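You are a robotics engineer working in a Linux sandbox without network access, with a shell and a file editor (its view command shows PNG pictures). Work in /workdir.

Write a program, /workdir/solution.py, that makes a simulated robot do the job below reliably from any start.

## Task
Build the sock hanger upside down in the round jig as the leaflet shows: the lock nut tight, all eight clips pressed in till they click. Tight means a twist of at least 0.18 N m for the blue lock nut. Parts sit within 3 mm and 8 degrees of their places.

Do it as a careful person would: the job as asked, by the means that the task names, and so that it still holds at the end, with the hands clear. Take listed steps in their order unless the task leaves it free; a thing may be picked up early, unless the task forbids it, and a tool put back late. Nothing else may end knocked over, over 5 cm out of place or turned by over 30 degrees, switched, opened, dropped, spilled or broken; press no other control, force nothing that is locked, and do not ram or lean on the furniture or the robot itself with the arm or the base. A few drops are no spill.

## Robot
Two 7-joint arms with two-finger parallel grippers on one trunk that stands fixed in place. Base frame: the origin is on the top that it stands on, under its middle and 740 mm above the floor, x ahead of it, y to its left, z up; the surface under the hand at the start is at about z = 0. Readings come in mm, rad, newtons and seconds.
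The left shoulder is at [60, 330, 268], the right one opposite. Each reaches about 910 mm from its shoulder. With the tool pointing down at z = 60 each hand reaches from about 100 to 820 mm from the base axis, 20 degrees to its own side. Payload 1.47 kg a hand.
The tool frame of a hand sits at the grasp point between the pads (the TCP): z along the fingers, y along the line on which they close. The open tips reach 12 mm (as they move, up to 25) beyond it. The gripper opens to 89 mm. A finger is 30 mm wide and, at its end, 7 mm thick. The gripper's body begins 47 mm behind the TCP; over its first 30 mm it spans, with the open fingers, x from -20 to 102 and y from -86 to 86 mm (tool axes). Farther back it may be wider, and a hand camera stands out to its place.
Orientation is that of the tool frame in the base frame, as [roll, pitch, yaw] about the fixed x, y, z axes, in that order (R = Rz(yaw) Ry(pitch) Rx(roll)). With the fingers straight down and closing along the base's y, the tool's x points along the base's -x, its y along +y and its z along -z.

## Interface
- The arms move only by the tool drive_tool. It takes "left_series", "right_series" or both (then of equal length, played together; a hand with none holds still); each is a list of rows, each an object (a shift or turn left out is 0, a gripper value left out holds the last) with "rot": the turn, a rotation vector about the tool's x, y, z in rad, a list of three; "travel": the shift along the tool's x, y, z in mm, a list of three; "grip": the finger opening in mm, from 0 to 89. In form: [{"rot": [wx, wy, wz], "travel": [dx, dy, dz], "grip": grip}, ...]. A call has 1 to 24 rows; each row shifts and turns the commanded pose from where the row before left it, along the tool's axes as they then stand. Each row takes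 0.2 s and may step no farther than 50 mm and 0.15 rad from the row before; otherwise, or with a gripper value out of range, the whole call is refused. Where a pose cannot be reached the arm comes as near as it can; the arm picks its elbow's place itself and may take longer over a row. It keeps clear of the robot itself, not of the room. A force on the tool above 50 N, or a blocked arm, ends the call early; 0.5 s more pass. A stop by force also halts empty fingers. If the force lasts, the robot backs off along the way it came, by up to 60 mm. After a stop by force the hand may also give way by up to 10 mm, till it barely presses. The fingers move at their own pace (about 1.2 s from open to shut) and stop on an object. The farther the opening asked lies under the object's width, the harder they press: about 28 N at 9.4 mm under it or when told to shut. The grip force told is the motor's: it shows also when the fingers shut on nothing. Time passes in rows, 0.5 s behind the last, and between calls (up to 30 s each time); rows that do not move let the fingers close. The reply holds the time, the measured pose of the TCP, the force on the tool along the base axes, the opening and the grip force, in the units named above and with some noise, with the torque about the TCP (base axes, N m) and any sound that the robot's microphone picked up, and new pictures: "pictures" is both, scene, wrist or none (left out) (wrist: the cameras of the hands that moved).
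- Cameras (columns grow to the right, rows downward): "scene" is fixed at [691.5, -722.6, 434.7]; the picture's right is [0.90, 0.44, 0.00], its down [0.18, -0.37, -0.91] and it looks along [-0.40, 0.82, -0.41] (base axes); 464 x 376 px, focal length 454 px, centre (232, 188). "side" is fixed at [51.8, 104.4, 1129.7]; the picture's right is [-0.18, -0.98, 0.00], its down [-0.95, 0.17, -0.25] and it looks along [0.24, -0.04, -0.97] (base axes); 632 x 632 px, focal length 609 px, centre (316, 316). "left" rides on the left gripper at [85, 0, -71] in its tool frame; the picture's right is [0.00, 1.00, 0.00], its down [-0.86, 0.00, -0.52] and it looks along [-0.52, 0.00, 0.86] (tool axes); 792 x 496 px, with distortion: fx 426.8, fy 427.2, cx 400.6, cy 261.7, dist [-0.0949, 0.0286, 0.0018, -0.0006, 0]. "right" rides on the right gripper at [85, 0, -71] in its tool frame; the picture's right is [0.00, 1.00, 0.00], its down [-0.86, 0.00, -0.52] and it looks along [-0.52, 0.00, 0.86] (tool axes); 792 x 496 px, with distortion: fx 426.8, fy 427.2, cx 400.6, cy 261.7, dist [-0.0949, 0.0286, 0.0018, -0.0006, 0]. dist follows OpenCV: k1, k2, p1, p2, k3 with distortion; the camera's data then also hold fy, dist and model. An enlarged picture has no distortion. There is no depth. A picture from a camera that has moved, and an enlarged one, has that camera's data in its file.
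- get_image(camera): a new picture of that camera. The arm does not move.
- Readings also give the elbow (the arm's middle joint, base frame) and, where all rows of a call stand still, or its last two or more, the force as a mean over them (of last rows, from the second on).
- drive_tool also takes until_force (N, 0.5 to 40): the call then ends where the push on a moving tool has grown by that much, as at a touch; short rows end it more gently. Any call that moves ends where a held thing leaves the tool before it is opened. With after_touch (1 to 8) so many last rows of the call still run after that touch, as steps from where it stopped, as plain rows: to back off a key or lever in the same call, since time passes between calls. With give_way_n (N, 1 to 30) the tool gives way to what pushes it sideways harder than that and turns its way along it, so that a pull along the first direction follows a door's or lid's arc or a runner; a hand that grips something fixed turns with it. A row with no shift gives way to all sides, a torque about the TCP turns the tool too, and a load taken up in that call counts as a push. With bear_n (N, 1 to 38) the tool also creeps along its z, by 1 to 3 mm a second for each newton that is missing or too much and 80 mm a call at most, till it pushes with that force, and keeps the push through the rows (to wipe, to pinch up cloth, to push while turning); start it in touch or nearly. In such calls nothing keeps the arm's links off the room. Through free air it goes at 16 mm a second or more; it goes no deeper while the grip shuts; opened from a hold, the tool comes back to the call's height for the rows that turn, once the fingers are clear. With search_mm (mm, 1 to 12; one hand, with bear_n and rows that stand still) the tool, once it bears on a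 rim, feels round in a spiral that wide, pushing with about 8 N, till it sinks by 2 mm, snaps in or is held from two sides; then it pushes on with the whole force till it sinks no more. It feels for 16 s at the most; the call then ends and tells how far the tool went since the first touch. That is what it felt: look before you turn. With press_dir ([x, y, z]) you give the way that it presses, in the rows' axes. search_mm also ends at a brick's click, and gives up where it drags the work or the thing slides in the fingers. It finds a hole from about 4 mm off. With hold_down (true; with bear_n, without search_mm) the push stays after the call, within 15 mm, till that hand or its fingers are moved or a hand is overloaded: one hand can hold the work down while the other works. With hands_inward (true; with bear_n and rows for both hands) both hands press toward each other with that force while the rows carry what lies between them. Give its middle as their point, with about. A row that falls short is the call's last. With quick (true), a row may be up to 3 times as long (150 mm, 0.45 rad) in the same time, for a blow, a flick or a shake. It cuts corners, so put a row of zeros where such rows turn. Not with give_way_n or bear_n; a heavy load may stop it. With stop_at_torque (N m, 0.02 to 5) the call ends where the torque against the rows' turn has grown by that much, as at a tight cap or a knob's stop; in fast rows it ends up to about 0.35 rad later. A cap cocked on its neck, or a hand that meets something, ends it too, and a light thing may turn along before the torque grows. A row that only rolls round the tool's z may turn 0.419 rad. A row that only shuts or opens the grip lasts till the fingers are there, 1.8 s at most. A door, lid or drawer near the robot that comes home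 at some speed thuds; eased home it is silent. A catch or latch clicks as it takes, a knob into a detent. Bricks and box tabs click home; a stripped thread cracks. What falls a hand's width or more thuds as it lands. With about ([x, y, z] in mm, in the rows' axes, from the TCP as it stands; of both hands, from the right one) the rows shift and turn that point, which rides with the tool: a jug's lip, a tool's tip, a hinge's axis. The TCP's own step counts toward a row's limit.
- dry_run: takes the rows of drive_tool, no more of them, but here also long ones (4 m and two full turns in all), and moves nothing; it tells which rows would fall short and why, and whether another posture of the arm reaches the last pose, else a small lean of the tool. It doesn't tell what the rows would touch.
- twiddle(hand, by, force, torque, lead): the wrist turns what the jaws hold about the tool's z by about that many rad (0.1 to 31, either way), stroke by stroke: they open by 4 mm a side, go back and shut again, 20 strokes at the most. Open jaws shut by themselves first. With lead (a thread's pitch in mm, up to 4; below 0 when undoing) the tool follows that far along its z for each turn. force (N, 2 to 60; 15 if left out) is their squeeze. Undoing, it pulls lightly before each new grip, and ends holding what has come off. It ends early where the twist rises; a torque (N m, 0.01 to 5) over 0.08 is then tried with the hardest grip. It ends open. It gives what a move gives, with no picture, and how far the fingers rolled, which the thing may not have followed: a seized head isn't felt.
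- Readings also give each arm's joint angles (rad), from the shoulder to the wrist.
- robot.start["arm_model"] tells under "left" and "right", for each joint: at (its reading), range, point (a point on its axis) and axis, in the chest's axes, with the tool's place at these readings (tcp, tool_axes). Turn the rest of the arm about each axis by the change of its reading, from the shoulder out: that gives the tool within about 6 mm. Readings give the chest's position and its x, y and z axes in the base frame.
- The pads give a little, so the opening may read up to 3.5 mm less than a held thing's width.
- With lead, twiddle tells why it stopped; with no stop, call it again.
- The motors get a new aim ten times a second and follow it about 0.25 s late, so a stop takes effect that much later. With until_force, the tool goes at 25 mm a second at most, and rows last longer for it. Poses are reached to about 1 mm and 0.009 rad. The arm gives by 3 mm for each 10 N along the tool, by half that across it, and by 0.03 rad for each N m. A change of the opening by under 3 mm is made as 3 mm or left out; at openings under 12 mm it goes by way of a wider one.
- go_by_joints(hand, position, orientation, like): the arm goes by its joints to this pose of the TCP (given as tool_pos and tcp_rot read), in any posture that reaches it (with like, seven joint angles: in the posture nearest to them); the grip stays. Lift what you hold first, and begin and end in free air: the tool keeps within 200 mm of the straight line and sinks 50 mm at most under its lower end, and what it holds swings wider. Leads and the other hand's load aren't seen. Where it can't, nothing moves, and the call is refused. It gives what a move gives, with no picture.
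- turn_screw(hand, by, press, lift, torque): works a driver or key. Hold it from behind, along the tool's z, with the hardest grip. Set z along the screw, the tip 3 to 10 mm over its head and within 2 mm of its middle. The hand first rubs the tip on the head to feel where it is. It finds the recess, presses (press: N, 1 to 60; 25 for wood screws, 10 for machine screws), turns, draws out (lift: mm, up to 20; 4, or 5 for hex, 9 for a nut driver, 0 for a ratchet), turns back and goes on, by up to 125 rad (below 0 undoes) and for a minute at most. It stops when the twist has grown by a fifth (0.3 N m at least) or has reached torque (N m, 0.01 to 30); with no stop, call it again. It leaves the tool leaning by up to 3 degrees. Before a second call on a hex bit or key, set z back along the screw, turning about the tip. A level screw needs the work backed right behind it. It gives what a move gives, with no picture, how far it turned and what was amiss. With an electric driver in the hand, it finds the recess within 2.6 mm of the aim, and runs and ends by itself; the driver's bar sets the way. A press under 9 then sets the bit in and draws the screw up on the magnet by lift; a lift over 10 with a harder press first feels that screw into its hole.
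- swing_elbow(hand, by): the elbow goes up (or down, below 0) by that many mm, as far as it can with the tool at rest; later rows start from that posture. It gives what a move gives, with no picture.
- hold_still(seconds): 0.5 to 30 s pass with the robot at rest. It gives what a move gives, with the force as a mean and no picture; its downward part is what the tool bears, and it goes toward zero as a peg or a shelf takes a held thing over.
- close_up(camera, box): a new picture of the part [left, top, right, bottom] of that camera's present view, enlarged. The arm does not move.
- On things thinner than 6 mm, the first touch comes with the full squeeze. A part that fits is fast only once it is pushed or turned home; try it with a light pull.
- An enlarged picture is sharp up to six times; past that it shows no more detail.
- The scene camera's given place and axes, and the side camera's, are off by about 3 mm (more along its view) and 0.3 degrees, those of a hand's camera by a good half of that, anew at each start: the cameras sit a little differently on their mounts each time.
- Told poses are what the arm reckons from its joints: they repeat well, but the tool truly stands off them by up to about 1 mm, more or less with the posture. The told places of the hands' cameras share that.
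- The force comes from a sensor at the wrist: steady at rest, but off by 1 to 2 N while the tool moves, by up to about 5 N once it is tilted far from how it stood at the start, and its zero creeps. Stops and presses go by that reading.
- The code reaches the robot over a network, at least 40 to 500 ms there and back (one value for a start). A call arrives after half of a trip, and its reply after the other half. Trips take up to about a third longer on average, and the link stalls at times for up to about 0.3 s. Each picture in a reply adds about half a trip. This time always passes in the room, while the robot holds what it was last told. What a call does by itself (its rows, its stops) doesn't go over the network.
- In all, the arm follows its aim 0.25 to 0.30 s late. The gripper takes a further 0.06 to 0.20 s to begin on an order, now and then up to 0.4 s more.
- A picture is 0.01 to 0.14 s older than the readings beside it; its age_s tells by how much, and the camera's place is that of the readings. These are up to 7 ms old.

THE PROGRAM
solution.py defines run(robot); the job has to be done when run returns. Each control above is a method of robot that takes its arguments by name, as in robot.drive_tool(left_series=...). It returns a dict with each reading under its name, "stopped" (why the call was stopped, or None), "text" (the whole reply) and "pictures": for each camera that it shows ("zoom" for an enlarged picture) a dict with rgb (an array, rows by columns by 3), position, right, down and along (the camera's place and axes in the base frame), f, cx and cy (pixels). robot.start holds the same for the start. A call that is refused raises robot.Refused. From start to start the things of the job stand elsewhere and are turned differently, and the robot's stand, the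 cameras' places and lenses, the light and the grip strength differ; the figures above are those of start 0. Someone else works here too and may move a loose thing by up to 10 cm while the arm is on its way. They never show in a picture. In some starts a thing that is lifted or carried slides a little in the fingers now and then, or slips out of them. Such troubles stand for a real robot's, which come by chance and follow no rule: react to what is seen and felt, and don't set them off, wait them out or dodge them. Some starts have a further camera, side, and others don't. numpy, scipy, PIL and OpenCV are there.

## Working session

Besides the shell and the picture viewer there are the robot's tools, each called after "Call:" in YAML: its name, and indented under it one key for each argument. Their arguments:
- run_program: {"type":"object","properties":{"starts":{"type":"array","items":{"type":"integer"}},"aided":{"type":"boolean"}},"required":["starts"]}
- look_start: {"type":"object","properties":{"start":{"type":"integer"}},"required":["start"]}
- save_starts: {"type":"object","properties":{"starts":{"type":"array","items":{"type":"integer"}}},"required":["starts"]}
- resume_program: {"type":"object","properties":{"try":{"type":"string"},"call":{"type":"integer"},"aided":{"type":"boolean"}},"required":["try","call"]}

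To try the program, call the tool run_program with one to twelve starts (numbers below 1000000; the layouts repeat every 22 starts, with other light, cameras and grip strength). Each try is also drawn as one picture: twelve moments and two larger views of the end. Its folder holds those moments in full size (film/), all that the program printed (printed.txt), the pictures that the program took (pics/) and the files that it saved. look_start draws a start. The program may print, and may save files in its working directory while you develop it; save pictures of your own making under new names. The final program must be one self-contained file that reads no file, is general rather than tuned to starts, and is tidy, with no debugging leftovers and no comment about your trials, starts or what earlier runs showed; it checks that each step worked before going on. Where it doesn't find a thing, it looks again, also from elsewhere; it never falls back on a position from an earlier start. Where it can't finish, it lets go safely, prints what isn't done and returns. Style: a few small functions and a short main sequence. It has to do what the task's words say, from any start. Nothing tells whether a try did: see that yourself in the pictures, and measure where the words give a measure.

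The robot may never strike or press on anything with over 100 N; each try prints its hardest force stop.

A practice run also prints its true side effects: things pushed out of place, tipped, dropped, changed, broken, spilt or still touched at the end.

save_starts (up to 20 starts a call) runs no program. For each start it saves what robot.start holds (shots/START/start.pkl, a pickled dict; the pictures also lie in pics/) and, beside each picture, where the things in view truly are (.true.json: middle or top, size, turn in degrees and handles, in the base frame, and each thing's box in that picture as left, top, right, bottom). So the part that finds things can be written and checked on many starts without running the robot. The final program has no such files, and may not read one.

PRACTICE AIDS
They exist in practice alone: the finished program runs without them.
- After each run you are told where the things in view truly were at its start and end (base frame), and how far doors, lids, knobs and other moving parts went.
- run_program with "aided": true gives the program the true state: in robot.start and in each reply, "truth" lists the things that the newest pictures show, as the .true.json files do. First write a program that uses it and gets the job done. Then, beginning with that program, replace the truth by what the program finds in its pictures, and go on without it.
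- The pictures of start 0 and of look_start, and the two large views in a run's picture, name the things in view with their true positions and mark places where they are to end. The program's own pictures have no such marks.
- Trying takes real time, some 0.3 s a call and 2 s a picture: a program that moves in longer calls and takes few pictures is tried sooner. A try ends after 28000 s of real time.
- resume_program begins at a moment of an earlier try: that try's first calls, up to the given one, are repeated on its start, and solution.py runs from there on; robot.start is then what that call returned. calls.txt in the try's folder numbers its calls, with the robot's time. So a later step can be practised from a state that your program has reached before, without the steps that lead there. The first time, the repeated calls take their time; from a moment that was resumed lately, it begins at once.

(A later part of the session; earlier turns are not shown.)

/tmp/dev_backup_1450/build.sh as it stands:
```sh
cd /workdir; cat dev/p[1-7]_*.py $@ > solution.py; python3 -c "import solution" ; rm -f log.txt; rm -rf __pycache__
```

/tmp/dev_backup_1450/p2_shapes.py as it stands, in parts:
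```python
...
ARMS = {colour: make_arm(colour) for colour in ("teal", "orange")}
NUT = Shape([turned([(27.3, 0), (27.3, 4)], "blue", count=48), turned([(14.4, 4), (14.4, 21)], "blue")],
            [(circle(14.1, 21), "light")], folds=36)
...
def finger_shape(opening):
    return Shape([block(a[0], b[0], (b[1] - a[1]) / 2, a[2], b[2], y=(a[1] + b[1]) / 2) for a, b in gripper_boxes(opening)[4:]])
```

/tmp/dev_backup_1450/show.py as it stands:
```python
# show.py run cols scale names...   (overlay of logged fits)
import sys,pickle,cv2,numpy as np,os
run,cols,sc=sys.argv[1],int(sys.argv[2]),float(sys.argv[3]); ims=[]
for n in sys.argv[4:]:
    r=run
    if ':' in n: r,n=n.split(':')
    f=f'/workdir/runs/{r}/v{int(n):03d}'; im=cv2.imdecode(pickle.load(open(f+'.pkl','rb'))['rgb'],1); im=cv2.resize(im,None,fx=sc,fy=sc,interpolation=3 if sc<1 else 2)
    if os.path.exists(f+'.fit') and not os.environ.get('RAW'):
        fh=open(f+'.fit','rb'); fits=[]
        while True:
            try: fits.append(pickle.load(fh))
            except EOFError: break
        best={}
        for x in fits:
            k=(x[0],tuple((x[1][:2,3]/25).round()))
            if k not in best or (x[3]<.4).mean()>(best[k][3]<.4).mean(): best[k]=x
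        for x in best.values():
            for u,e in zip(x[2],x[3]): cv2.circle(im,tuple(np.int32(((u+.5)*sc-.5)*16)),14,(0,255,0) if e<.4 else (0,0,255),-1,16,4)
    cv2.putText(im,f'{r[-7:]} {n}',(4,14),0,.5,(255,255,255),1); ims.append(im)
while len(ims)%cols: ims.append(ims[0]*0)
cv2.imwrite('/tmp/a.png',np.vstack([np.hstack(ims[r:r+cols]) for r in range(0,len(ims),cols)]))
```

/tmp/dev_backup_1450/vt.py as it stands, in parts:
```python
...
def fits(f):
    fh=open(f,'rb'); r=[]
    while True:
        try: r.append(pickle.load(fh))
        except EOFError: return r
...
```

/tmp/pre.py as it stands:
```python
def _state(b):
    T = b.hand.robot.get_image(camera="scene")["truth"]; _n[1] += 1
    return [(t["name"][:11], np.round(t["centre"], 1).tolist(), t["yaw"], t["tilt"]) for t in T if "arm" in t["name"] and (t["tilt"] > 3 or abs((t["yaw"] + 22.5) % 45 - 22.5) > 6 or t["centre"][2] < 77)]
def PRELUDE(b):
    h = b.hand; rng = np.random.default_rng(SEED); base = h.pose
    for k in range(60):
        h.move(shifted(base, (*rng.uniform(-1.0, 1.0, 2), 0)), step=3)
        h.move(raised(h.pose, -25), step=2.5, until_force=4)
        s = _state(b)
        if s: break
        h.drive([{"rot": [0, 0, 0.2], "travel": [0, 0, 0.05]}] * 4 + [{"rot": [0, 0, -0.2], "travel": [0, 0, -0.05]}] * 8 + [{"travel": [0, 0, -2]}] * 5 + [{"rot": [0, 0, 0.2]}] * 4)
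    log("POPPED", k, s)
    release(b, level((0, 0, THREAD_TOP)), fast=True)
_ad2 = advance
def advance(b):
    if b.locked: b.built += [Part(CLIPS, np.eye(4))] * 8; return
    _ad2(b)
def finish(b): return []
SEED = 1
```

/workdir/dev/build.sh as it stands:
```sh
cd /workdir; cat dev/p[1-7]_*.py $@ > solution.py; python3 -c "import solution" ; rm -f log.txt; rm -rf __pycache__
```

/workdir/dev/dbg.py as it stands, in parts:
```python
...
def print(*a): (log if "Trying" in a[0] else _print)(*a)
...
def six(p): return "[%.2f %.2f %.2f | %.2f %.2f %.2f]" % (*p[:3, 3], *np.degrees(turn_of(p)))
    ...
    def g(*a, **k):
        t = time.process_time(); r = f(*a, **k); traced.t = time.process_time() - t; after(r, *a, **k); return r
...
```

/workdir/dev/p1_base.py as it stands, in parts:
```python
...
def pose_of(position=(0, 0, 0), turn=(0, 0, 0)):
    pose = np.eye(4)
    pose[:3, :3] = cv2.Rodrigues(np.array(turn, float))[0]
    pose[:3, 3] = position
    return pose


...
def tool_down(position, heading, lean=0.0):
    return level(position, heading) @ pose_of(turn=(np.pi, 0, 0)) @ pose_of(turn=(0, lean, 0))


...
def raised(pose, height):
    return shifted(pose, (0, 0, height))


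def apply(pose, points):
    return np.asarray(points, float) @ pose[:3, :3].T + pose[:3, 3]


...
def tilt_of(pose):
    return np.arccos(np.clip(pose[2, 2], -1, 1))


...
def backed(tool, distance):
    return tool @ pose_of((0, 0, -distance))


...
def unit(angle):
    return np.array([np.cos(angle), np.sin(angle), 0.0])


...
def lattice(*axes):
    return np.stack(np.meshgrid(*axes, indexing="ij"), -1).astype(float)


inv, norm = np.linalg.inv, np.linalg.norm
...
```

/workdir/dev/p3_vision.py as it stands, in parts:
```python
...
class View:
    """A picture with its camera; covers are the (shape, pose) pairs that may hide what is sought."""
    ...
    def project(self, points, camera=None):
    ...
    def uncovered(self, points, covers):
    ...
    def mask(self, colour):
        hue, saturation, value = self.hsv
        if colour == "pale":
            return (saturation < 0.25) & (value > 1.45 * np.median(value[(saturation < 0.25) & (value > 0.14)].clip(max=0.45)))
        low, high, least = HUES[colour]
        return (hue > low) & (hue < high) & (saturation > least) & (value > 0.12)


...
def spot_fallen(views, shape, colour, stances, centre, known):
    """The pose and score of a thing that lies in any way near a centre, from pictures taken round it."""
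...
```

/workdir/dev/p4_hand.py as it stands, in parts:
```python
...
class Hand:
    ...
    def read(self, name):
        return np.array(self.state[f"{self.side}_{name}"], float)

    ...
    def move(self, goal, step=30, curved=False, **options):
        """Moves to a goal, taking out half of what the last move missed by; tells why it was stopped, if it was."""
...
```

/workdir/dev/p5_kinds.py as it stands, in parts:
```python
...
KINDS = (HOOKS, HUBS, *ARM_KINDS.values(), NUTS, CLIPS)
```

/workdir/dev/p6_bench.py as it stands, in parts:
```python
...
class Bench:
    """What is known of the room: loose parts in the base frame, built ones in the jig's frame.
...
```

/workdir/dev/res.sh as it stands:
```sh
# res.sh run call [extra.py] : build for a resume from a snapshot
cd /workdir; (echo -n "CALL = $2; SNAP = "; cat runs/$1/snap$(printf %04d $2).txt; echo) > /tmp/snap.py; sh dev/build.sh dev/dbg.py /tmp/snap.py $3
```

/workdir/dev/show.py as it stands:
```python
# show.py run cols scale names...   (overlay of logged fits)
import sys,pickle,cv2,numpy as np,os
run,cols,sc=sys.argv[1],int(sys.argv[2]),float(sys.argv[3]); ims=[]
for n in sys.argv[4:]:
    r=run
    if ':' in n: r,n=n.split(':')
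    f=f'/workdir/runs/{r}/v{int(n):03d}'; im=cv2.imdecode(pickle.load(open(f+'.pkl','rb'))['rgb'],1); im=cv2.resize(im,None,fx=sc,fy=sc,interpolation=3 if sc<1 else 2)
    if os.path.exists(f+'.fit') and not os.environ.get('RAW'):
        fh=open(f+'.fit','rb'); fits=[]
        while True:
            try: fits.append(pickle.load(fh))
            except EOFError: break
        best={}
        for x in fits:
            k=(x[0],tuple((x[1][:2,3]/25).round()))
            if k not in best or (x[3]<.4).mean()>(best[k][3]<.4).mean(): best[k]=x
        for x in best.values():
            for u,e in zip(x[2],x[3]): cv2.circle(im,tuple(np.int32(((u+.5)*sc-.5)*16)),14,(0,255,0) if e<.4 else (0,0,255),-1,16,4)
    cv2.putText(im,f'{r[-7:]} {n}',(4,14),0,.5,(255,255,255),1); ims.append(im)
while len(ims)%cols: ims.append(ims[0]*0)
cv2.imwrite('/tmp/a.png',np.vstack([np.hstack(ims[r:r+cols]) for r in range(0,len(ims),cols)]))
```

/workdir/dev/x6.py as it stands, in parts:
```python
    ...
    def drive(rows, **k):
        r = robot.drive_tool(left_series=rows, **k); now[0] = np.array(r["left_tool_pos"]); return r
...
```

Call:
resume_program:
  try: "026_start4"
  call: 327
  aided: true

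```text
start 4: the program ran to its end; ended at 761 s after 139 calls; force stops 0; side effects: sh lock is still touched; picture: runs/042_start4/film.png
truly, at the start (base frame, mm): white hanger hook middle [460.0, -225.0, 50.0], turned -85.0 degrees; grey pinned hub middle [492.0, -349.0, 9.0], turned -104.0 degrees; long teal arm middle [137.0, 177.0, 8.0], turned -120.0 degrees; short orange arm middle [161.0, 335.0, 8.0], turned -110.0 degrees; long teal arm middle [268.0, 112.0, 8.0], turned -99.0 degrees; short orange arm middle [282.0, 368.0, 8.0], turned -113.0 degrees; long teal arm middle [335.0, 143.0, 8.0], turned -105.0 degrees; short orange arm middle [341.0, 308.0, 8.0], turned -88.0 degrees; long teal arm middle [415.0, 204.0, 8.0], turned -65.0 degrees; short orange arm middle [497.0, 255.0, 8.0], turned -104.0 degrees; yellow swivel clip middle [244.0, -245.0, 31.0], turned -108.0 degrees; yellow swivel clip middle [229.0, -289.0, 31.0], turned -108.0 degrees; yellow swivel clip middle [215.0, -332.0, 31.0], turned -108.0 degrees; yellow swivel clip middle [201.0, -376.0, 31.0], turned -108.0 degrees; yellow swivel clip middle [291.0, -261.0, 31.0], turned -108.0 degrees; yellow swivel clip middle [277.0, -304.0, 31.0], turned -108.0 degrees
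truly, at the end (base frame, mm): white hanger hook middle [364.0, -54.0, 50.0], turned -89.0 degrees; grey pinned hub middle [364.0, -54.0, 71.0], turned 4.0 degrees; long teal arm middle [440.0, -51.0, 80.0], turned 2.0 degrees; short orange arm middle [323.0, -94.0, 80.0], turned -140.0 degrees; long teal arm middle [364.0, 21.0, 80.0], turned 88.0 degrees; short orange arm middle [314.0, -25.0, 74.0], turned 156.0 degrees; long teal arm middle [289.0, -52.0, 80.0], turned 176.0 degrees; short orange arm middle [403.0, -12.0, 80.0], turned 46.0 degrees; long teal arm middle [355.0, -129.0, 73.0], turned -102.0 degrees; short orange arm middle [407.0, -93.0, 80.0], turned -42.0 degrees; yellow swivel clip middle [244.0, -245.0, 31.0], turned -108.0 degrees; yellow swivel clip middle [229.0, -289.0, 31.0], turned -108.0 degrees; yellow swivel clip middle [215.0, -332.0, 31.0], turned -108.0 degrees; yellow swivel clip middle [201.0, -376.0, 31.0], turned -108.0 degrees; yellow swivel clip middle [291.0, -261.0, 31.0], turned -108.0 degrees; yellow swivel clip middle [277.0, -304.0, 31.0], turned -108.0 degrees
```

```bash
cd /workdir; cat runs/042_start4/x.txt; sh dev/build.sh dev/dbg.py
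```

```text
0 (0, 0) above [-0.1  0.2] touch [ 0.  -0.3] moved [ 0. -1.] tool-hook [0.  0.7] 0 z 121.1 POP 2
1 (0, 0) above [ 0.1 -0.2] touch [ 0.3 -0.1] moved [ 0. -1.] tool-hook [0.3 0.9] 0 z 121.3 
2 (0, 1.5) above [0.1 1.5] touch [0.6 1. ] moved [0. 0.] tool-hook [0.6 1. ] 0 z 121.4 
3 (0, -1.5) above [ 0.3 -1.7] touch [ 0.3 -1.3] moved [ 0. -2.] tool-hook [0.3 0.7] 0 z 121.5 
4 (0, 0) above [0.4 0.2] touch [0.6 0.3] moved [0. 0.] tool-hook [0.6 0.3] 0 z 121.0 
5 (0, 0) above [1.1 0.1] touch [0.5 0.4] moved [0. 0.] tool-hook [0.5 0.4] 0 z 121.3 
6 (0, 1.5) above [0.3 0.4] touch [0.2 1.8] moved [0. 2.] tool-hook [ 0.2 -0.2] 0 z 121.3 
7 (0, -1.5) above [ 0.8 -2. ] touch [ 0.3 -0.8] moved [-1. -1.] tool-hook [1.3 0.2] 0 z 124.7 
8 (0, 0) above [0.7 0.3] touch [ 0.1 -0.2] moved [-1. -1.] tool-hook [1.1 0.8] 0 z 121.4 
9 (0, 0) above [0.9 0.4] touch [ 0.3 -0.2] moved [0. 0.] tool-hook [ 0.3 -0.2] 0 z 118.5 
10 (0, 1.5) above [-0.1  1.4] touch [0.  1.3] moved [-1.  1.] tool-hook [1.  0.3] 0 z 118.5 
11 (0, -1.5) above [ 0.8 -1.9] touch [ 0.9 -1.9] moved [ 0. -1.] tool-hook [ 0.9 -0.9] 0 z 123.3 
12 (0, 0) above [ 0.5 -0.1] touch [-0.6 -0.1] moved [-1.  0.] tool-hook [ 0.4 -0.1] 0 z 119.7 
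13 (0, 0) above [ 0.1 -0.3] touch [0. 0.] moved [0. 0.] tool-hook [0. 0.] 0 z 119.5 
14 (1.5, 0) above [ 2.4 -0.4] touch [1.4 0.4] moved [1. 1.] tool-hook [ 0.4 -0.6] 0 z 119.5 
15 (-1.5, 0) above [-0.9 -0.2] touch [-0.8  0.3] moved [-2.  0.] tool-hook [1.2 0.3] 0 z 119.3 
16 (0, 0) above [ 0.8 -0.5] touch [1.1 0. ] moved [0. 0.] tool-hook [1.1 0. ] 0 z 122.9 
17 (1.5, 0) above [1.8 0.1] touch [ 1.6 -0.1] moved [0. 0.] tool-hook [ 1.6 -0.1] 0 z 123.5 
18 (-1.5, 0) above [-0.8  0. ] touch [-1.2  0.2] moved [-2.  0.] tool-hook [0.8 0.2] 0 z 119.3 
19 (1.5, 0) above [1.4 0. ] touch [1.6 0.2] moved [1. 0.] tool-hook [0.6 0.2] 0 z 119.4 
20 (-1.5, 0) above [-0.6 -0.1] touch [-0.6  0.2] moved [-1.  0.] tool-hook [0.4 0.2] 0 z 119.5 
21 (1.5, 0) above [ 1.8 -0.3] touch [ 1.8 -0.3] moved [0. 0.] tool-hook [ 1.8 -0.3] 0 z 124.2 
22 (-1.5, 0) above [-0.7 -0.5] touch [-1.7  0. ] moved [-1.  0.] tool-hook [-0.7  0. ] 0 z 120.1 
```

```bash
cd /workdir; for f in runs/0{1,2}*/log.txt; do n=$(grep -c "measure_load NUT" $f); if [ $n -gt 0 ]; then echo "$f $(grep "measure_load NUT" $f | head -2 | cut -c25-80 | tr '\n' ' ')"; fi; done; python3 dev/show.py 026_start4 2 2.0 50 026_start5:$(grep -B1 -m1 "measure_load NUT" runs/026_start5/log.txt | head -1 | cut -c7-9); python3 -c "
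import cv2,numpy as np; a=cv2.imread('/tmp/a.png'); cv2.imwrite('/tmp/a.png',np.hstack([a[350:900,450:1150],a[350:900,1584+450:1584+1150]]))"
```

```text
runs/013_start5/log.txt 0.57 n114 d [0.67 0.67 0.01 | -0.00 -0.00 0.08] 0.55 n114 d [1.03 0.66 0.44 | -0.03 -0.37 -0.11] 
runs/013_start7/log.txt 0.48 n117 d [0.49 -0.25 -0.00 | 0.00 -0.00 -0.16] 0.52 n116 d [-0.34 -0.21 -0.82 | -0.01 2.02 0.03] 
runs/014_start6/log.txt 0.60 n114 d [-0.88 0.11 -0.00 | 0.00 0.01 -0.12] 0.71 n115 d [-1.55 0.12 -0.59 | 0.04 1.32 -0.01] 
runs/016_start0/log.txt 0.63 n112 d [0.15 0.10 0.00 | 0.01 -0.01 -0.34] 0.63 n113 d [0.42 0.26 0.12 | 0.50 -0.84 -0.18] 
runs/016_start9/log.txt 0.70 n116 d [-0.35 -0.58 0.00 | 0.02 -0.01 0.14] 0.72 n114 d [-0.08 -0.16 0.21 | 1.08 -0.54 0.01] 
runs/020_start11/log.txt 0.72 n116 d [0.08 0.32 0.00 | -0.00 -0.01 0.01] 0.70 n116 d [0.33 0.32 0.14 | -0.05 -0.47 -0.11] 
runs/020_start16/log.txt 0.62 n115 d [-0.36 -0.55 -0.00 | 0.00 0.00 0.06] 0.61 n116 d [-0.96 -0.44 -0.36 | 0.17 1.70 -0.22] 
runs/020_start19/log.txt 0.67 n114 d [0.54 -0.03 -0.00 | 0.00 -0.01 -0.18] 0.70 n115 d [0.59 -0.02 -0.37 | 0.03 -0.96 -0.20] 
runs/020_start9/log.txt 0.65 n114 d [0.83 0.24 -0.00 | -0.01 0.00 0.09] 0.74 n114 d [0.60 -0.28 -0.43 | -1.00 0.59 0.20] 
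runs/026_start14/log.txt 0.60 n116 d [1.05 -0.09 -0.01 | 0.00 -0.01 0.13] 0.64 n115 d [1.27 -0.09 -0.15 | 0.02 -1.25 0.06] 
runs/026_start18/log.txt 0.64 n117 d [0.99 -0.36 0.00 | 0.00 0.01 0.02] 0.73 n117 d [0.56 -0.34 -0.28 | 0.08 1.01 0.21] 
runs/026_start31/log.txt 0.68 n116 d [-0.07 0.98 -0.00 | 0.01 -0.01 0.01] 0.71 n116 d [-0.11 0.93 -0.41 | 0.71 -0.43 -0.05] 
runs/026_start38/log.txt 0.59 n115 d [0.60 -0.04 -0.01 | 0.00 0.01 0.04] 0.66 n115 d [-0.24 -0.07 -0.74 | 0.05 0.86 0.11] 
runs/026_start4/log.txt 0.39 n116 d [1.37 -0.05 -0.01 | -0.00 0.01 -0.36] 0.66 n116 d [0.19 -0.12 -1.61 | -0.00 1.04 0.04] 
runs/026_start5/log.txt 0.60 n116 d [-0.59 0.20 0.00 | 0.00 0.01 -0.04] 0.68 n115 d [-0.92 0.19 -0.01 | 0.02 1.25 0.10] 
```

View /tmp/a.png

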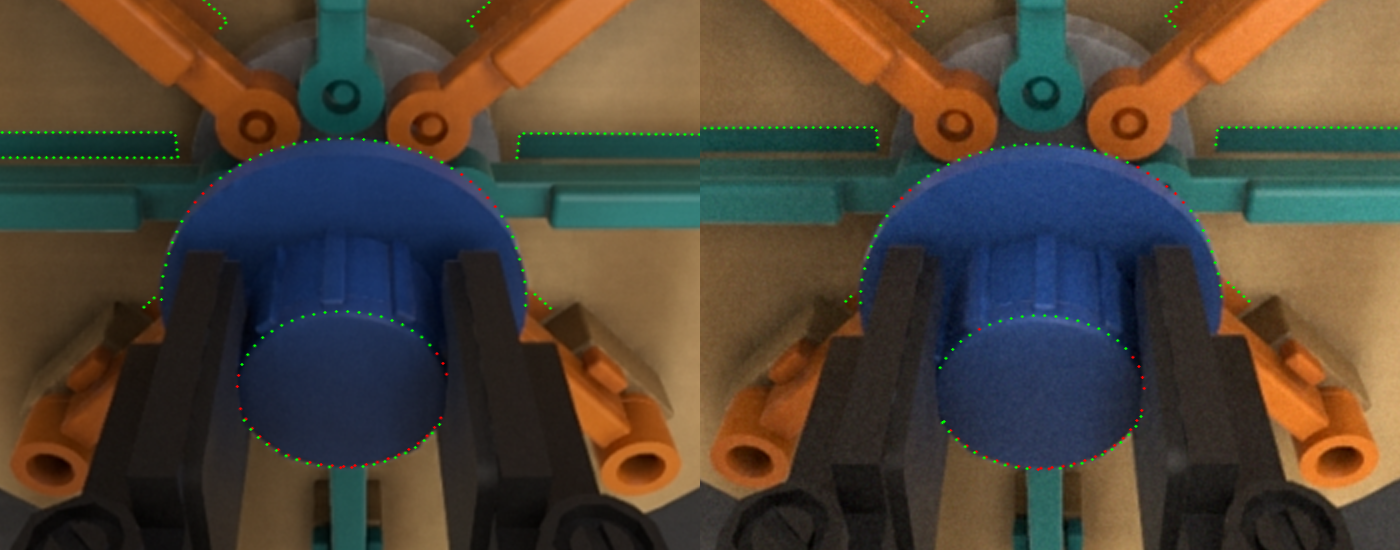

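```bash
cd /workdir; cat > dev/x7.py <<'EOF'
def run(robot):
    def state():
        T = robot.get_image(camera="scene")["truth"]
        hub = [t["centre"] for t in T if "hub" in t["name"]]
        return sum(1 for t in T if "arm" in t["name"] and (t["tilt"] > 3 or abs((t["yaw"] + 22.5) % 45 - 22.5) > 6 or t["centre"][2] < 77)), np.array(hub[0][:2])
    b = Bench(robot); h = b.hand; f = open("x.txt", "w"); bad, xy = state(); xy = np.array([365.5, -49.9])
    for k, (rx, ry) in enumerate(TILTS):
        tip = tool_down((*xy, 89), -np.pi / 2) @ pose_of(turn=np.radians((rx, ry, 0))); tool = backed(tip, 32)
        h.move(raised(tool, 8), step=3); h.move(raised(tool, 4), step=3)
        h.move(raised(tool, -5), step=2.5, until_force=4); n, hub = state()
        print(k, rx, ry, "hub", hub, "tool", six(inv(tool) @ h.pose), h.read("torque"), "POP %d" % (n - bad) if n > bad else "", file=f, flush=True)
        h.drive([{"rot": [0, 0, 0.2], "travel": [0, 0, 0.05]}] * 4 + [{"rot": [0, 0, -0.2], "travel": [0, 0, -0.05]}] * 8 + [{"travel": [0, 0, -2]}] * 5 + [{"rot": [0, 0, 0.2]}] * 4)
        bad, hub = state(); xy = xy + (hub - xy) * (abs(hub - xy) > 1.2)
        if bad > 5: break
EOF
(cat dev/x7.py; echo "TILTS = [(0,0),(0,0),(0,2.5),(0,-2.5),(0,2.5),(0,-2.5),(0,0),(2.5,0),(-2.5,0),(2.5,0),(-2.5,0),(0,0),(0,4),(0,-4),(0,4),(0,-4),(0,0),(4,0),(-4,0),(4,0),(-4,0)]") > /tmp/pre.py; sh dev/res.sh 026_start4 327 /tmp/pre.py
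```

```text
(no output)
```

Call:
resume_program:
  try: "026_start4"
  call: 327
  aided: true

```text
start 4: the program crashed; ended at 552 s after 5 calls; force stops 0; side effects: sh lock is still touched; picture: runs/043_start4/film.png
truly, at the start (base frame, mm): white hanger hook middle [460.0, -225.0, 50.0], turned -85.0 degrees; grey pinned hub middle [492.0, -349.0, 9.0], turned -104.0 degrees; long teal arm middle [137.0, 177.0, 8.0], turned -120.0 degrees; short orange arm middle [161.0, 335.0, 8.0], turned -110.0 degrees; long teal arm middle [268.0, 112.0, 8.0], turned -99.0 degrees; short orange arm middle [282.0, 368.0, 8.0], turned -113.0 degrees; long teal arm middle [335.0, 143.0, 8.0], turned -105.0 degrees; short orange arm middle [341.0, 308.0, 8.0], turned -88.0 degrees; long teal arm middle [415.0, 204.0, 8.0], turned -65.0 degrees; short orange arm middle [497.0, 255.0, 8.0], turned -104.0 degrees; yellow swivel clip middle [244.0, -245.0, 31.0], turned -108.0 degrees; yellow swivel clip middle [229.0, -289.0, 31.0], turned -108.0 degrees; yellow swivel clip middle [215.0, -332.0, 31.0], turned -108.0 degrees; yellow swivel clip middle [201.0, -376.0, 31.0], turned -108.0 degrees; yellow swivel clip middle [291.0, -261.0, 31.0], turned -108.0 degrees; yellow swivel clip middle [277.0, -304.0, 31.0], turned -108.0 degrees
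truly, at the end (base frame, mm): grey pinned hub middle [365.0, -50.0, 71.0], turned 1.0 degrees; long teal arm middle [440.0, -50.0, 80.0], turned 0.0 degrees; short orange arm middle [325.0, -90.0, 80.0], turned -135.0 degrees; long teal arm middle [365.0, 25.0, 80.0], turned 90.0 degrees; short orange arm middle [325.0, -10.0, 80.0], turned 135.0 degrees; long teal arm middle [290.0, -50.0, 80.0], turned -180.0 degrees; short orange arm middle [406.0, -9.0, 80.0], turned 46.0 degrees; long teal arm middle [365.0, -125.0, 80.0], turned -90.0 degrees; short orange arm middle [406.0, -91.0, 80.0], turned -45.0 degrees; yellow swivel clip middle [244.0, -245.0, 31.0], turned -108.0 degrees; yellow swivel clip middle [229.0, -289.0, 31.0], turned -108.0 degrees; yellow swivel clip middle [215.0, -332.0, 31.0], turned -108.0 degrees; yellow swivel clip middle [201.0, -376.0, 31.0], turned -108.0 degrees; yellow swivel clip middle [291.0, -261.0, 31.0], turned -108.0 degrees; yellow swivel clip middle [277.0, -304.0, 31.0], turned -108.0 degrees; yellow swivel clip middle [263.0, -348.0, 31.0], turned -108.0 degrees
Traceback (most recent call last):
  File "solution.py", line 1668, in run
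    print(k, rx, ry, "hub", hub, "tool", six(inv(tool) @ h.pose), h.read("torque"), "POP %d" % (n - bad) if n > bad else "", file=f, flush=True)
    ~~~~~^^^^^^^^^^^^^^^^^^^^^^^^^^^^^^^^^^^^^^^^^^^^^^^^^^^^^^^^^^^^^^^^^^^^^^^^^^^^^^^^^^^^^^^^^^^^^^^^^^^^^^^^^^^^^^^^^^^^^^^^^^^^^^^^^^^^^^^
TypeError: print() got an unexpected keyword argument 'file'
```

```bash
cd /workdir; cat runs/043_start4/x.txt; sh dev/build.sh dev/dbg.py
```

```text
(no output)
```

```bash
cd /workdir; sed -i 's/        print(k, rx/        _print(k, rx/' /tmp/pre.py dev/x7.py; sh dev/res.sh 026_start4 327 /tmp/pre.py
```

```text
(no output)
```

Call:
resume_program:
  try: "026_start4"
  call: 327
  aided: true

```text
start 4: the program ran to its end; ended at 745 s after 127 calls; force stops 0; side effects: sh lock is still touched; picture: runs/044_start4/film.png
truly, at the start (base frame, mm): white hanger hook middle [460.0, -225.0, 50.0], turned -85.0 degrees; grey pinned hub middle [492.0, -349.0, 9.0], turned -104.0 degrees; long teal arm middle [137.0, 177.0, 8.0], turned -120.0 degrees; short orange arm middle [161.0, 335.0, 8.0], turned -110.0 degrees; long teal arm middle [268.0, 112.0, 8.0], turned -99.0 degrees; short orange arm middle [282.0, 368.0, 8.0], turned -113.0 degrees; long teal arm middle [335.0, 143.0, 8.0], turned -105.0 degrees; short orange arm middle [341.0, 308.0, 8.0], turned -88.0 degrees; long teal arm middle [415.0, 204.0, 8.0], turned -65.0 degrees; short orange arm middle [497.0, 255.0, 8.0], turned -104.0 degrees; yellow swivel clip middle [244.0, -245.0, 31.0], turned -108.0 degrees; yellow swivel clip middle [229.0, -289.0, 31.0], turned -108.0 degrees; yellow swivel clip middle [215.0, -332.0, 31.0], turned -108.0 degrees; yellow swivel clip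 middle [201.0, -376.0, 31.0], turned -108.0 degrees; yellow swivel clip middle [291.0, -261.0, 31.0], turned -108.0 degrees; yellow swivel clip middle [277.0, -304.0, 31.0], turned -108.0 degrees
truly, at the end (base frame, mm): white hanger hook middle [365.0, -47.0, 50.0], turned -88.0 degrees; grey pinned hub middle [364.0, -47.0, 71.0], turned 3.0 degrees; long teal arm middle [440.0, -48.0, 80.0], turned -2.0 degrees; short orange arm middle [325.0, -89.0, 80.0], turned -134.0 degrees; long teal arm middle [364.0, 28.0, 80.0], turned 89.0 degrees; short orange arm middle [322.0, -8.0, 80.0], turned 136.0 degrees; long teal arm middle [289.0, -49.0, 80.0], turned -179.0 degrees; short orange arm middle [406.0, -7.0, 80.0], turned 41.0 degrees; long teal arm middle [365.0, -122.0, 80.0], turned -90.0 degrees; short orange arm middle [404.0, -88.0, 80.0], turned -48.0 degrees; yellow swivel clip middle [244.0, -245.0, 31.0], turned -108.0 degrees; yellow swivel clip middle [229.0, -289.0, 31.0], turned -108.0 degrees; yellow swivel clip middle [215.0, -332.0, 31.0], turned -108.0 degrees; yellow swivel clip middle [201.0, -376.0, 31.0], turned -108.0 degrees; yellow swivel clip middle [291.0, -261.0, 31.0], turned -108.0 degrees; yellow swivel clip middle [277.0, -304.0, 31.0], turned -108.0 degrees
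```

```bash
cd /workdir; cat runs/044_start4/x.txt; sh dev/build.sh dev/dbg.py
```

```text
0 0 0 hub [366. -50.] tool [0.00 0.20 -0.20 | 0.32 -0.11 0.01] [-0.05  0.04  0.  ] 
1 0 0 hub [366. -50.] tool [0.20 0.00 -0.10 | 0.21 -0.00 -0.22] [-0.02  0.06 -0.01] 
2 0 2.5 hub [366. -51.] tool [0.33 -0.50 -0.72 | -0.08 0.02 -0.16] [-0.03  0.05  0.01] 
3 0 -2.5 hub [365. -50.] tool [-0.13 -0.20 -0.73 | -0.08 0.21 0.18] [-0.06  0.01  0.  ] 
4 0 2.5 hub [365. -50.] tool [0.12 -0.20 -0.53 | -0.03 -0.21 0.01] [-0.02  0.03  0.  ] 
5 0 -2.5 hub [365. -49.] tool [-0.11 -0.50 -0.23 | -0.21 0.27 -0.10] [-0.08  0.02  0.  ] 
6 0 0 hub [365. -50.] tool [-0.20 -0.10 -0.30 | -0.02 0.17 0.13] [-0.03  0.03  0.  ] 
7 2.5 0 hub [365. -50.] tool [0.10 0.38 -0.55 | -0.23 -0.28 0.08] [-0.08  0.22  0.  ] 
8 -2.5 0 hub [366. -50.] tool [-0.20 -1.35 -1.19 | 0.63 0.01 -0.22] [-0.09 -0.24  0.02] 
9 2.5 0 hub [366. -49.] tool [-0.10 -0.55 -1.31 | -0.12 -0.28 0.14] [-0.04  0.09  0.  ] 
10 -2.5 0 hub [366. -50.] tool [0.30 -0.95 -1.27 | 0.40 0.28 0.19] [-0.02 -0.12 -0.01] 
11 0 0 hub [365. -50.] tool [0.20 0.60 -1.20 | 0.09 -0.11 0.30] [-0.05  0.09  0.  ] 
12 0 4 hub [365. -51.] tool [1.17 0.20 -3.30 | -0.02 0.01 -0.10] [-0.02  0.05 -0.01] 
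13 0 -4 hub [366. -50.] tool [0.21 -0.20 -3.70 | 0.21 0.62 0.01] [-0.15  0.   -0.01] 
14 0 4 hub [365. -50.] tool [-0.10 -0.30 -3.79 | -0.04 0.01 0.07] [0.01 0.   0.  ] 
15 0 -4 hub [366. -49.] tool [0.30 -0.60 -3.81 | -0.21 0.39 -0.10] [-0.13 -0.02  0.  ] 
16 0 0 hub [366. -50.] tool [0.30 -0.20 -3.10 | -0.09 -0.17 0.13] [0.02 0.01 0.  ] 
17 4 0 hub [365. -50.] tool [0.10 -0.32 -4.07 | -0.01 0.10 -0.22] [0.   0.04 0.  ] 
18 -4 0 hub [366. -49.] tool [-0.10 -0.90 -3.85 | 0.70 -0.01 0.18] [-0.04 -0.22 -0.01] 
19 4 0 hub [366. -48.] tool [0.10 -0.67 -4.84 | -0.18 0.01 0.18] [0.04 0.08 0.  ] 
20 -4 0 hub [365. -48.] tool [0.20 -0.07 -2.79 | 0.47 -0.24 0.17] [ 0.01 -0.09 -0.01] 
```

```bash
cd /workdir; cat dev/vt.py; cat dev/t_plan.py
```

```text
import pickle,json,glob,time,sys
for f in ('p1_base','p2_shapes','p3_vision'): exec(open('/workdir/dev/%s.py'%f).read())
np.set_printoptions(precision=2,suppress=True,linewidth=150)
def draw(view,items,im=None,covers=()):
    im=view.lens['rgb'][:,:,::-1].copy() if im is None else im
    for shape,pose in items:
        m=match(view,shape,pose,covers,.8); g=np.full(len(m[0]),9.); g[m[3]]=abs(misfit(view,pose,m))
        for u,e in zip(view.project(apply(pose,m[0])),g): cv2.circle(im,tuple(np.int32(u*16)),12,(0,255,0) if e<.4 else (0,0,255),-1,16,4)
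    return im
def load(f):
    p=pickle.load(open(f,'rb'))
    if p['rgb'].ndim<3: p['rgb']=cv2.imdecode(p['rgb'],1)[:,:,::-1]
    v=View(p,p['error'],p['gains']); v.covers=[(finger_shape(p['width']),p['tool'])]; return v
def crop(view,items,P,half,size=500,covers=()):
    u=view.project(np.array(P,float)); k=size/(2*half*view.scale(np.array(P,float)))
    M=np.array([[k,0,size/2-k*u[0]],[0,k,size/2-k*u[1]]]); im=cv2.warpAffine(np.ascontiguousarray(view.lens['rgb'][:,:,::-1]),M,(size,size),flags=cv2.INTER_CUBIC)
    for shape,pose in items:
        m=match(view,shape,pose,covers,.8); g=np.full(len(m[0]),9.); g[m[3]]=abs(misfit(view,pose,m))
        for q,e in zip(view.project(apply(pose,m[0])),g): cv2.circle(im,tuple(np.int32((M[:,:2]@q+M[:,2])*16)),24,(0,255,0) if e<.4 else (0,0,255),-1,16,4)
    return im
def fits(f):
    fh=open(f,'rb'); r=[]
    while True:
        try: r.append(pickle.load(fh))
        except EOFError: return r
def tune(make,theta,cases,steps=(.6,.3,.15),free=None):
    """cases: [views, pose, slack, covers]"""
    theta=np.array(theta,float)
    def cost(t,update=False):
        sh=make(*t); tot=0
        for c in cases:
            p,_=fit(c[0],sh,c[1],c[2],c[3],reach=1.2)
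            if update: c[1]=p
            for v in c[0]:
                m=match(v,sh,p,c[3],1.); g=np.full(len(m[0]),1.); g[m[3]]=abs(misfit(v,p,m)).clip(max=1)
                tot+=np.mean(g**2/(g**2+.3**2))
        return tot/len(cases)
    best=cost(theta,True); print('start',best)
    for s in steps:
        for i in range(len(theta)):
            for d in (1,-1):
                while True:
                    t=theta.copy(); t[i]+=d*s*(1 if free is None else free[i]); c=cost(t)
                    if c<best-1e-4: theta,best=t,c
                    else: break
        best=cost(theta,True); print(s,round(best,3),theta,flush=True)
    return theta
import pickle,json,numpy as np,sys,time
sys.path.insert(0,'/workdir'); import solution as S
class R:
    Refused=KeyError; start=pickle.load(open('/workdir/shots/4/start.pkl','rb'))
S.Hand.reaches=lambda *a:True; S.Hand.grip=lambda *a:None
b=S.Bench(R); b.hand=h=b.hands['left']; h.jig=b.jig=S.level((365,-50,0),np.pi/2)
if len(sys.argv)>1:
  for colour in ('orange','teal'):
    k=S.ARM_KINDS[colour]; print(colour)
    for r in (80,90,100,110,120,135,150,180):
        out=[]
        for ang in (30,45,60,75,90,105,120,135,150):
            p=S.Part(k,S.level(h.shoulder+(r,0,0),np.radians(ang))@S.pose_of((-k.shape.middle[0],0,0))); b.loose=[p]
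            d=S.plan(b,p,[S.arm_seat(s) for s in range(8) if S.spoke_colour(s)==colour]); m=d or S.plan(b,p)
            out.append(('D' if d else 'm' if m else '-')+('%02.0f'%np.degrees(S.lean_of(m[0].tool)) if m else '--'))
        print(r,*out,flush=True)
for s in range(20):
    T={}
    for f in ('side','scene','left'):
        for t in json.load(open(f'/workdir/shots/{s}/pics/000_{f}.true.json'))['things']:
            if 'arm' in t['name']: T[tuple(t['centre'])]=t
    sh=np.array(pickle.load(open(f'/workdir/shots/{s}/start.pkl','rb'))['arm_model']['left']['point'][0]); out=[]
    for c,t in T.items():
        v=np.array(c[:2])-sh[:2]
        if np.hypot(*v)<190: out.append('%s r%.0f a%.0f'%(t['name'].split()[1],np.hypot(*v),(t['yaw']-np.degrees(S.bearing(v)))%180))
    print(s,len(T),out,end='; ')
```

```bash
cd /workdir; cat > dev/t_search.py <<'EOF'
# t_search.py run:view ...   repeats logged searches offline
import sys,pickle,time,glob,os
for f in ('p1_base','p2_shapes','p3_vision','p4_hand','p5_kinds'): exec(open('/workdir/dev/%s.py'%f).read())
np.set_printoptions(precision=2,suppress=True,linewidth=150)
SH={k:v for k,v in list(globals().items()) if isinstance(v,Shape)}; SH.update(ARMS)
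def load(f):
    p=pickle.load(open(f,'rb')); p['rgb']=cv2.imdecode(p['rgb'],1)[:,:,::-1]
    v=View(p,p['error'],p['gains']); v.covers=[(finger_shape(p['width']),p['tool'])]; return v
_fit=fit
def fit(views,shape,g,*a,**k):
    p,s=_fit(views,shape,g,*a,**k)
    if os.environ.get('V'): print('   ',k,apply(g,shape.middle),'x',g[:3,0],'z',g[:3,2],'->',round(s,2),apply(p,shape.middle),'x',p[:3,0],'z',p[:3,2])
    return p,s
for a in sys.argv[1:]:
  run,_,n=a.partition(':')
  for f in sorted(glob.glob('/workdir/runs/%s/v%s.search'%(run,'%03d'%int(n) if n else '*'))):
    names,shape,centre,known,r=pickle.load(open(f,'rb')); views=[load(os.path.dirname(f)+'/%s.pkl'%v) for v in names]
    kind=next(k for k in KINDS if k.shape is SH[shape]); t=time.process_time()
    p,s=spot_fallen(views,kind.shape,kind.colour,kind.stances,centre,[(SH[n],p) for n,p in known])
    print(f[14:-7],shape,'was %.2f now %.2f'%(r[1],s),'' if p is None else '%s tilt %.0f'%(apply(p,kind.shape.middle),np.degrees(tilt_of(p))),'cpu %.1f'%(time.process_time()-t),flush=True)
EOF
V=1 python3 dev/t_search.py 041_start4:40
```

```text
    {'reach': 6} [515.48 315.7   11.37] x [0.89 0.39 0.24] z [-0.22 -0.1   0.97] -> 0.11 [515.88 316.9   19.08] x [0.94 0.26 0.22] z [-0.14 -0.3   0.94]
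    {'reach': 3} [515.88 316.9   19.08] x [0.94 0.26 0.22] z [-0.14 -0.3   0.94] -> 0.12 [513.53 316.2   18.3 ] x [0.95 0.25 0.16] z [-0.1  -0.26  0.96]
    {'reach': 6} [509.05 313.99   7.42] x [-0.86 -0.46 -0.24] z [-0.21 -0.11  0.97] -> 0.12 [506.64 314.21  13.68] x [-0.92 -0.26 -0.28] z [-0.28 -0.04  0.96]
    {'reach': 3} [506.64 314.21  13.68] x [-0.92 -0.26 -0.28] z [-0.28 -0.04  0.96] -> 0.13 [506.47 314.3   13.09] x [-0.94 -0.25 -0.24] z [-0.26  0.07  0.96]
    {'reach': 6} [516.69 314.12   6.5 ] x [0.89 0.39 0.24] z [ 0.41 -0.91  0.  ] -> 0.23 [513.6  314.89   9.3 ] x [0.95 0.31 0.  ] z [ 0.31 -0.95 -0.  ]
    {'reach': 3} [513.6  314.89   9.3 ] x [0.95 0.31 0.  ] z [ 0.31 -0.95 -0.  ] -> 0.26 [509.87 313.72   9.15] x [ 0.95  0.31 -0.  ] z [ 0.31 -0.95 -0.01]
    {'reach': 6} [508.56 315.92   5.55] x [-0.86 -0.46 -0.24] z [-0.47  0.88  0.  ] -> 0.26 [506.41 315.32   9.5 ] x [-0.96 -0.26 -0.06] z [-0.22  0.9  -0.38]
    {'reach': 3} [506.41 315.32   9.5 ] x [-0.96 -0.26 -0.06] z [-0.22  0.9  -0.38] -> 0.26 [506.37 315.23   9.5 ] x [-0.96 -0.26 -0.05] z [-0.22  0.9  -0.39]
    {'reach': 6} [515.46 317.49   6.5 ] x [0.93 0.27 0.24] z [-0.28  0.96  0.  ] -> 0.16 [517.35 316.79  12.49] x [0.98 0.15 0.15] z [-0.14  0.99 -0.1 ]
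    {'reach': 3} [517.35 316.79  12.49] x [0.98 0.15 0.15] z [-0.14  0.99 -0.1 ] -> 0.17 [517.78 316.78  12.32] x [0.98 0.15 0.15] z [-0.13  0.99 -0.1 ]
    {'reach': 6} [510.02 312.64   5.55] x [-0.91 -0.33 -0.24] z [ 0.34 -0.94  0.  ] -> 0.23 [507.68 312.28  10.26] x [-0.97 -0.24 -0.06] z [ 0.23 -0.96  0.18]
    {'reach': 3} [507.68 312.28  10.26] x [-0.97 -0.24 -0.06] z [ 0.23 -0.96  0.18] -> 0.28 [507.04 312.64   9.11] x [-0.96 -0.27  0.01] z [ 0.26 -0.93  0.24]
    {'reach': 6} [516.33 316.08   4.62] x [0.89 0.39 0.24] z [ 0.22  0.1  -0.97] -> 0.18 [518.52 318.28  16.22] x [0.93 0.22 0.29] z [ 0.22  0.29 -0.93]
    {'reach': 3} [518.52 318.28  16.22] x [0.93 0.22 0.29] z [ 0.22  0.29 -0.93] -> 0.17 [518.29 318.28  16.06] x [0.94 0.23 0.26] z [ 0.19  0.29 -0.94]
    {'reach': 6} [512.88 314.43   3.67] x [-0.86 -0.46 -0.24] z [ 0.21  0.11 -0.97] -> 0.14 [507.88 314.72  11.08] x [-0.87 -0.29 -0.39] z [ 0.3   0.3  -0.91]
    {'reach': 3} [507.88 314.72  11.08] x [-0.87 -0.29 -0.39] z [ 0.3   0.3  -0.91] -> 0.13 [507.84 314.31  10.72] x [-0.92 -0.25 -0.31] z [ 0.31  0.06 -0.95]
    {'reach': 6} [468.25 302.02   5.7 ] x [0.99 0.14 0.  ] z [0. 0. 1.] -> 0.19 [469.06 304.76   9.54] x [ 0.97  0.23 -0.06] z [0.03 0.1  0.99]
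    {'reach': 3} [469.06 304.76   9.54] x [ 0.97  0.23 -0.06] z [0.03 0.1  0.99] -> 0.19 [468.29 304.81   8.98] x [ 0.96  0.25 -0.12] z [0.08 0.16 0.98]
    {'reach': 6} [467.37 301.33   5.7 ] x [-0.98 -0.21  0.  ] z [0. 0. 1.] -> 0.19 [469.04 304.74  10.91] x [-0.97 -0.25 -0.04] z [-0.03 -0.06  1.  ]
    {'reach': 3} [469.04 304.74  10.91] x [-0.97 -0.25 -0.04] z [-0.03 -0.06  1.  ] -> 0.21 [468.75 304.71  10.55] x [-0.97 -0.26 -0.02] z [-0.02 -0.02  1.  ]
    {'reach': 6} [468.72 300.43   3.77] x [0.96 0.28 0.  ] z [ 0.28 -0.96  0.  ] -> 0.32 [471.14 303.2    8.63] x [0.97 0.26 0.04] z [ 0.25 -0.91 -0.34]
    {'reach': 3} [471.14 303.2    8.63] x [0.97 0.26 0.04] z [ 0.25 -0.91 -0.34] -> 0.32 [471.   302.72   8.43] x [0.97 0.26 0.01] z [ 0.26 -0.95 -0.16]
    {'reach': 6} [466.97 303.22   3.77] x [-0.98 -0.21  0.  ] z [-0.21  0.98  0.  ] -> 0.26 [469.87 305.64   8.96] x [-0.96 -0.28  0.01] z [-0.28  0.95  0.13]
    {'reach': 3} [469.87 305.64   8.96] x [-0.96 -0.28  0.01] z [-0.28  0.95  0.13] -> 0.27 [469.61 305.25   9.68] x [-0.95 -0.29  0.06] z [-0.29  0.95  0.11]
    {'reach': 6} [467.98 303.93   3.77] x [0.99 0.14 0.  ] z [-0.14  0.99  0.  ] -> 0.26 [470.   306.12   9.5 ] x [ 0.97  0.23 -0.01] z [-0.22  0.93  0.3 ]
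    {'reach': 3} [470.   306.12   9.5 ] x [ 0.97  0.23 -0.01] z [-0.22  0.93  0.3 ] -> 0.24 [469.73 305.92   9.57] x [ 0.97  0.23 -0.04] z [-0.2   0.93  0.32]
    {'reach': 6} [467.47 299.68   3.77] x [-1.   -0.07  0.  ] z [ 0.07 -1.    0.  ] -> 0.29 [471.44 302.85   8.28] x [-0.97 -0.24 -0.05] z [ 0.24 -0.97 -0.01]
    {'reach': 3} [471.44 302.85   8.28] x [-0.97 -0.24 -0.05] z [ 0.24 -0.97 -0.01] -> 0.28 [471.71 302.86   8.09] x [-0.97 -0.24 -0.07] z [ 0.25 -0.97 -0.05]
    {'reach': 6} [468.25 302.02   4.83] x [0.99 0.14 0.  ] z [ 0. -0. -1.] -> 0.25 [467.15 303.96   6.03] x [ 0.97  0.24 -0.04] z [-0.01 -0.12 -0.99]
    {'reach': 3} [467.15 303.96   6.03] x [ 0.97  0.24 -0.04] z [-0.01 -0.12 -0.99] -> 0.3 [466.69 303.84   6.07] x [ 0.97  0.24 -0.06] z [-0.03 -0.13 -0.99]
    {'reach': 6} [467.33 301.61   1.83] x [-1.   -0.07  0.  ] z [-0.  0. -1.] -> 0.3 [469.63 304.92   6.72] x [-0.97 -0.25 -0.  ] z [ 0.02 -0.06 -1.  ]
    {'reach': 3} [469.63 304.92   6.72] x [-0.97 -0.25 -0.  ] z [ 0.02 -0.06 -1.  ] -> 0.29 [470.67 305.22   7.35] x [-0.97 -0.25 -0.05] z [ 0.04  0.03 -1.  ]
041_start4/v040 orange was 0.32 now 0.32 [471.   302.72   8.43] tilt 99 cpu 6.0
```

```bash
cd /workdir; cat > /tmp/m.py <<'EOF'
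exec(open('/workdir/dev/vt.py').read())
ims=[]
for n in range(40,44):
    v=load('/workdir/runs/041_start4/v%03d.pkl'%n); u=v.project(np.array([486,306,8.])).astype(int)
    sl=np.s_[max(u[1]-80,0):u[1]+80,u[0]-80:u[0]+80]
    a=v.rgb.clip(0,255).astype(np.uint8)[:,:,::-1][sl]; m=v.mask('orange')[sl]
    h,s,val=[x[sl] for x in v.hsv]; k=(val>0.6)&(s>0.3); print(n,np.percentile(h[k],[2,50,98]),np.percentile(s[k],[2,20,50,98]),v.lens['gains'])
    ims.append(np.vstack([a,np.dstack([m*255]*3).astype(np.uint8)]))
cv2.imwrite('/tmp/a.png',cv2.resize(np.hstack(ims),None,fx=1.5,fy=1.5))
EOF
python3 /tmp/m.py
```

```text
40 [24.37 25.57 26.14] [0.75 0.8  0.83 0.86] [0.99 1.   1.01]
41 [22.69 32.43 36.01] [0.49 0.53 0.55 0.82] [0.99 1.   1.01]
42 [24.14 26.   27.36] [0.48 0.51 0.56 0.83] [0.99 1.   1.01]
43 [25.57 29.24 31.21] [0.45 0.59 0.63 0.77] [0.99 1.   1.01]
```

View /tmp/a.png

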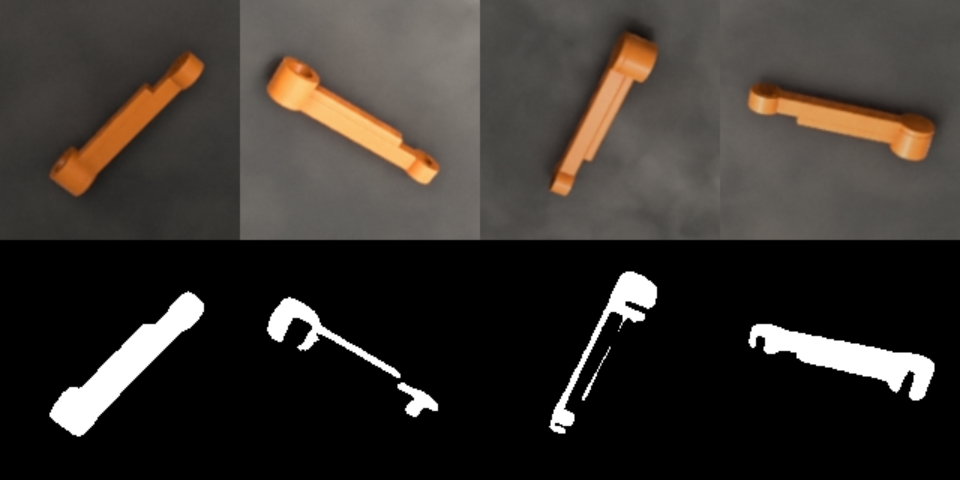

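```bash
cd /workdir; cat > /tmp/m.py <<'EOF'
exec(open('/workdir/dev/vt.py').read())
import os,re
def hs(v,P):
    P=P[v.uncovered(P,v.covers)]; u=v.project(P).round().astype(int); return np.stack([x[u[:,1],u[:,0]] for x in v.hsv],1)
W=[];O=[]
for d in sorted(glob.glob('/workdir/runs/02[06]_*'))+sorted(glob.glob('/workdir/runs/016_*')):
    w=[];o=[]
    for f in sorted(glob.glob(d+'/v*.fit')):
        F=fits(f); names=[x[0] for x in F]
        if 'orange' in names and 'JIG' not in names:
            x=max((x for x in F if x[0]=='orange'),key=lambda x:(x[3]<.4).mean())
            if (x[3]<.4).mean()>.6: o.append(hs(load(f[:-3]+'pkl'),apply(x[1],lattice(range(20,60,2),(-1,1),[11.7]).reshape(-1,3))))
        if 'JIG' in names and len(w)<14:
            v=load(f[:-3]+'pkl')
            if v.lens['jig'] is None or 'teal' in names or 'orange' in names: continue
            w.append(hs(v,apply(v.lens['jig'],[r*unit(a)+(0,0,58) for r in range(105,135,6) for a in np.arange(16)*np.pi/8 if round(a/(np.pi/8))%2])))
    if w and o:
        w=np.vstack(w);o=np.vstack(o); w=w[w[:,1]>.2]
        print(d[-11:],'wood h',np.percentile(w[:,0],[2,50,98]).round(),'s',np.percentile(w[:,1],[2,50,98]),'v',np.percentile(w[:,2],[50,98]),'| or h',np.percentile(o[:,0],[2,50,98]).round(),'s',np.percentile(o[:,1],[2,50,98]),'v',np.percentile(o[:,2],[50]))
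EOF
python3 /tmp/m.py
```

```text
020_start11 wood h [33. 35. 40.] s [0.4  0.47 0.71] v [0.67 0.91] | or h [27. 33. 37.] s [0.35 0.43 0.75] v [0.99]
020_start14 wood h [35. 36. 37.] s [0.4  0.47 0.53] v [0.61 0.76] | or h [27. 29. 29.] s [0.66 0.68 0.76] v [1.02]
020_start16 wood h [33. 36. 38.] s [0.37 0.46 0.53] v [0.75 0.91] | or h [25. 26. 31.] s [0.36 0.68 0.72] v [0.95]
020_start19 wood h [ 24.  34. 126.] s [0.39 0.47 0.89] v [0.82 0.95] | or h [27. 31. 45.] s [0.3  0.39 0.72] v [1.02]
/020_start4 wood h [33. 34. 36.] s [0.36 0.46 0.51] v [0.79 0.92] | or h [29. 35. 42.] s [0.28 0.39 0.47] v [0.86]
/020_start9 wood h [32. 34. 37.] s [0.38 0.46 0.54] v [0.72 0.86] | or h [32. 38. 43.] s [0.34 0.48 0.6 ] v [0.99]
026_start14 wood h [25. 35. 53.] s [0.3  0.47 0.78] v [0.66 0.8 ] | or h [37. 49. 56.] s [0.21 0.48 0.62] v [0.78]
026_start18 wood h [33. 36. 44.] s [0.39 0.45 0.77] v [0.76 0.88] | or h [33. 42. 48.] s [0.19 0.24 0.51] v [0.96]
026_start31 wood h [33. 34. 42.] s [0.4  0.47 0.81] v [0.65 0.84] | or h [25. 28. 30.] s [0.47 0.6  0.73] v [0.93]
026_start38 wood h [33. 34. 39.] s [0.4  0.47 0.67] v [0.72 0.91] | or h [24. 26. 30.] s [0.41 0.65 0.74] v [0.97]
/026_start4 wood h [24. 35. 36.] s [0.37 0.47 0.85] v [0.77 0.9 ] | or h [25. 29. 36.] s [0.31 0.5  0.75] v [0.9]
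/026_start5 wood h [ 25.  35. 161.] s [0.4  0.47 0.9 ] v [0.78 0.96] | or h [26. 31. 36.] s [0.37 0.5  0.59] v [0.98]
/016_start0 wood h [32. 36. 45.] s [0.39 0.45 0.9 ] v [0.74 0.9 ] | or h [24. 30. 31.] s [0.4  0.62 0.76] v [0.87]
/016_start9 wood h [32. 34. 39.] s [0.39 0.45 0.67] v [0.7  0.91] | or h [27. 31. 39.] s [0.37 0.53 0.62] v [0.99]
```

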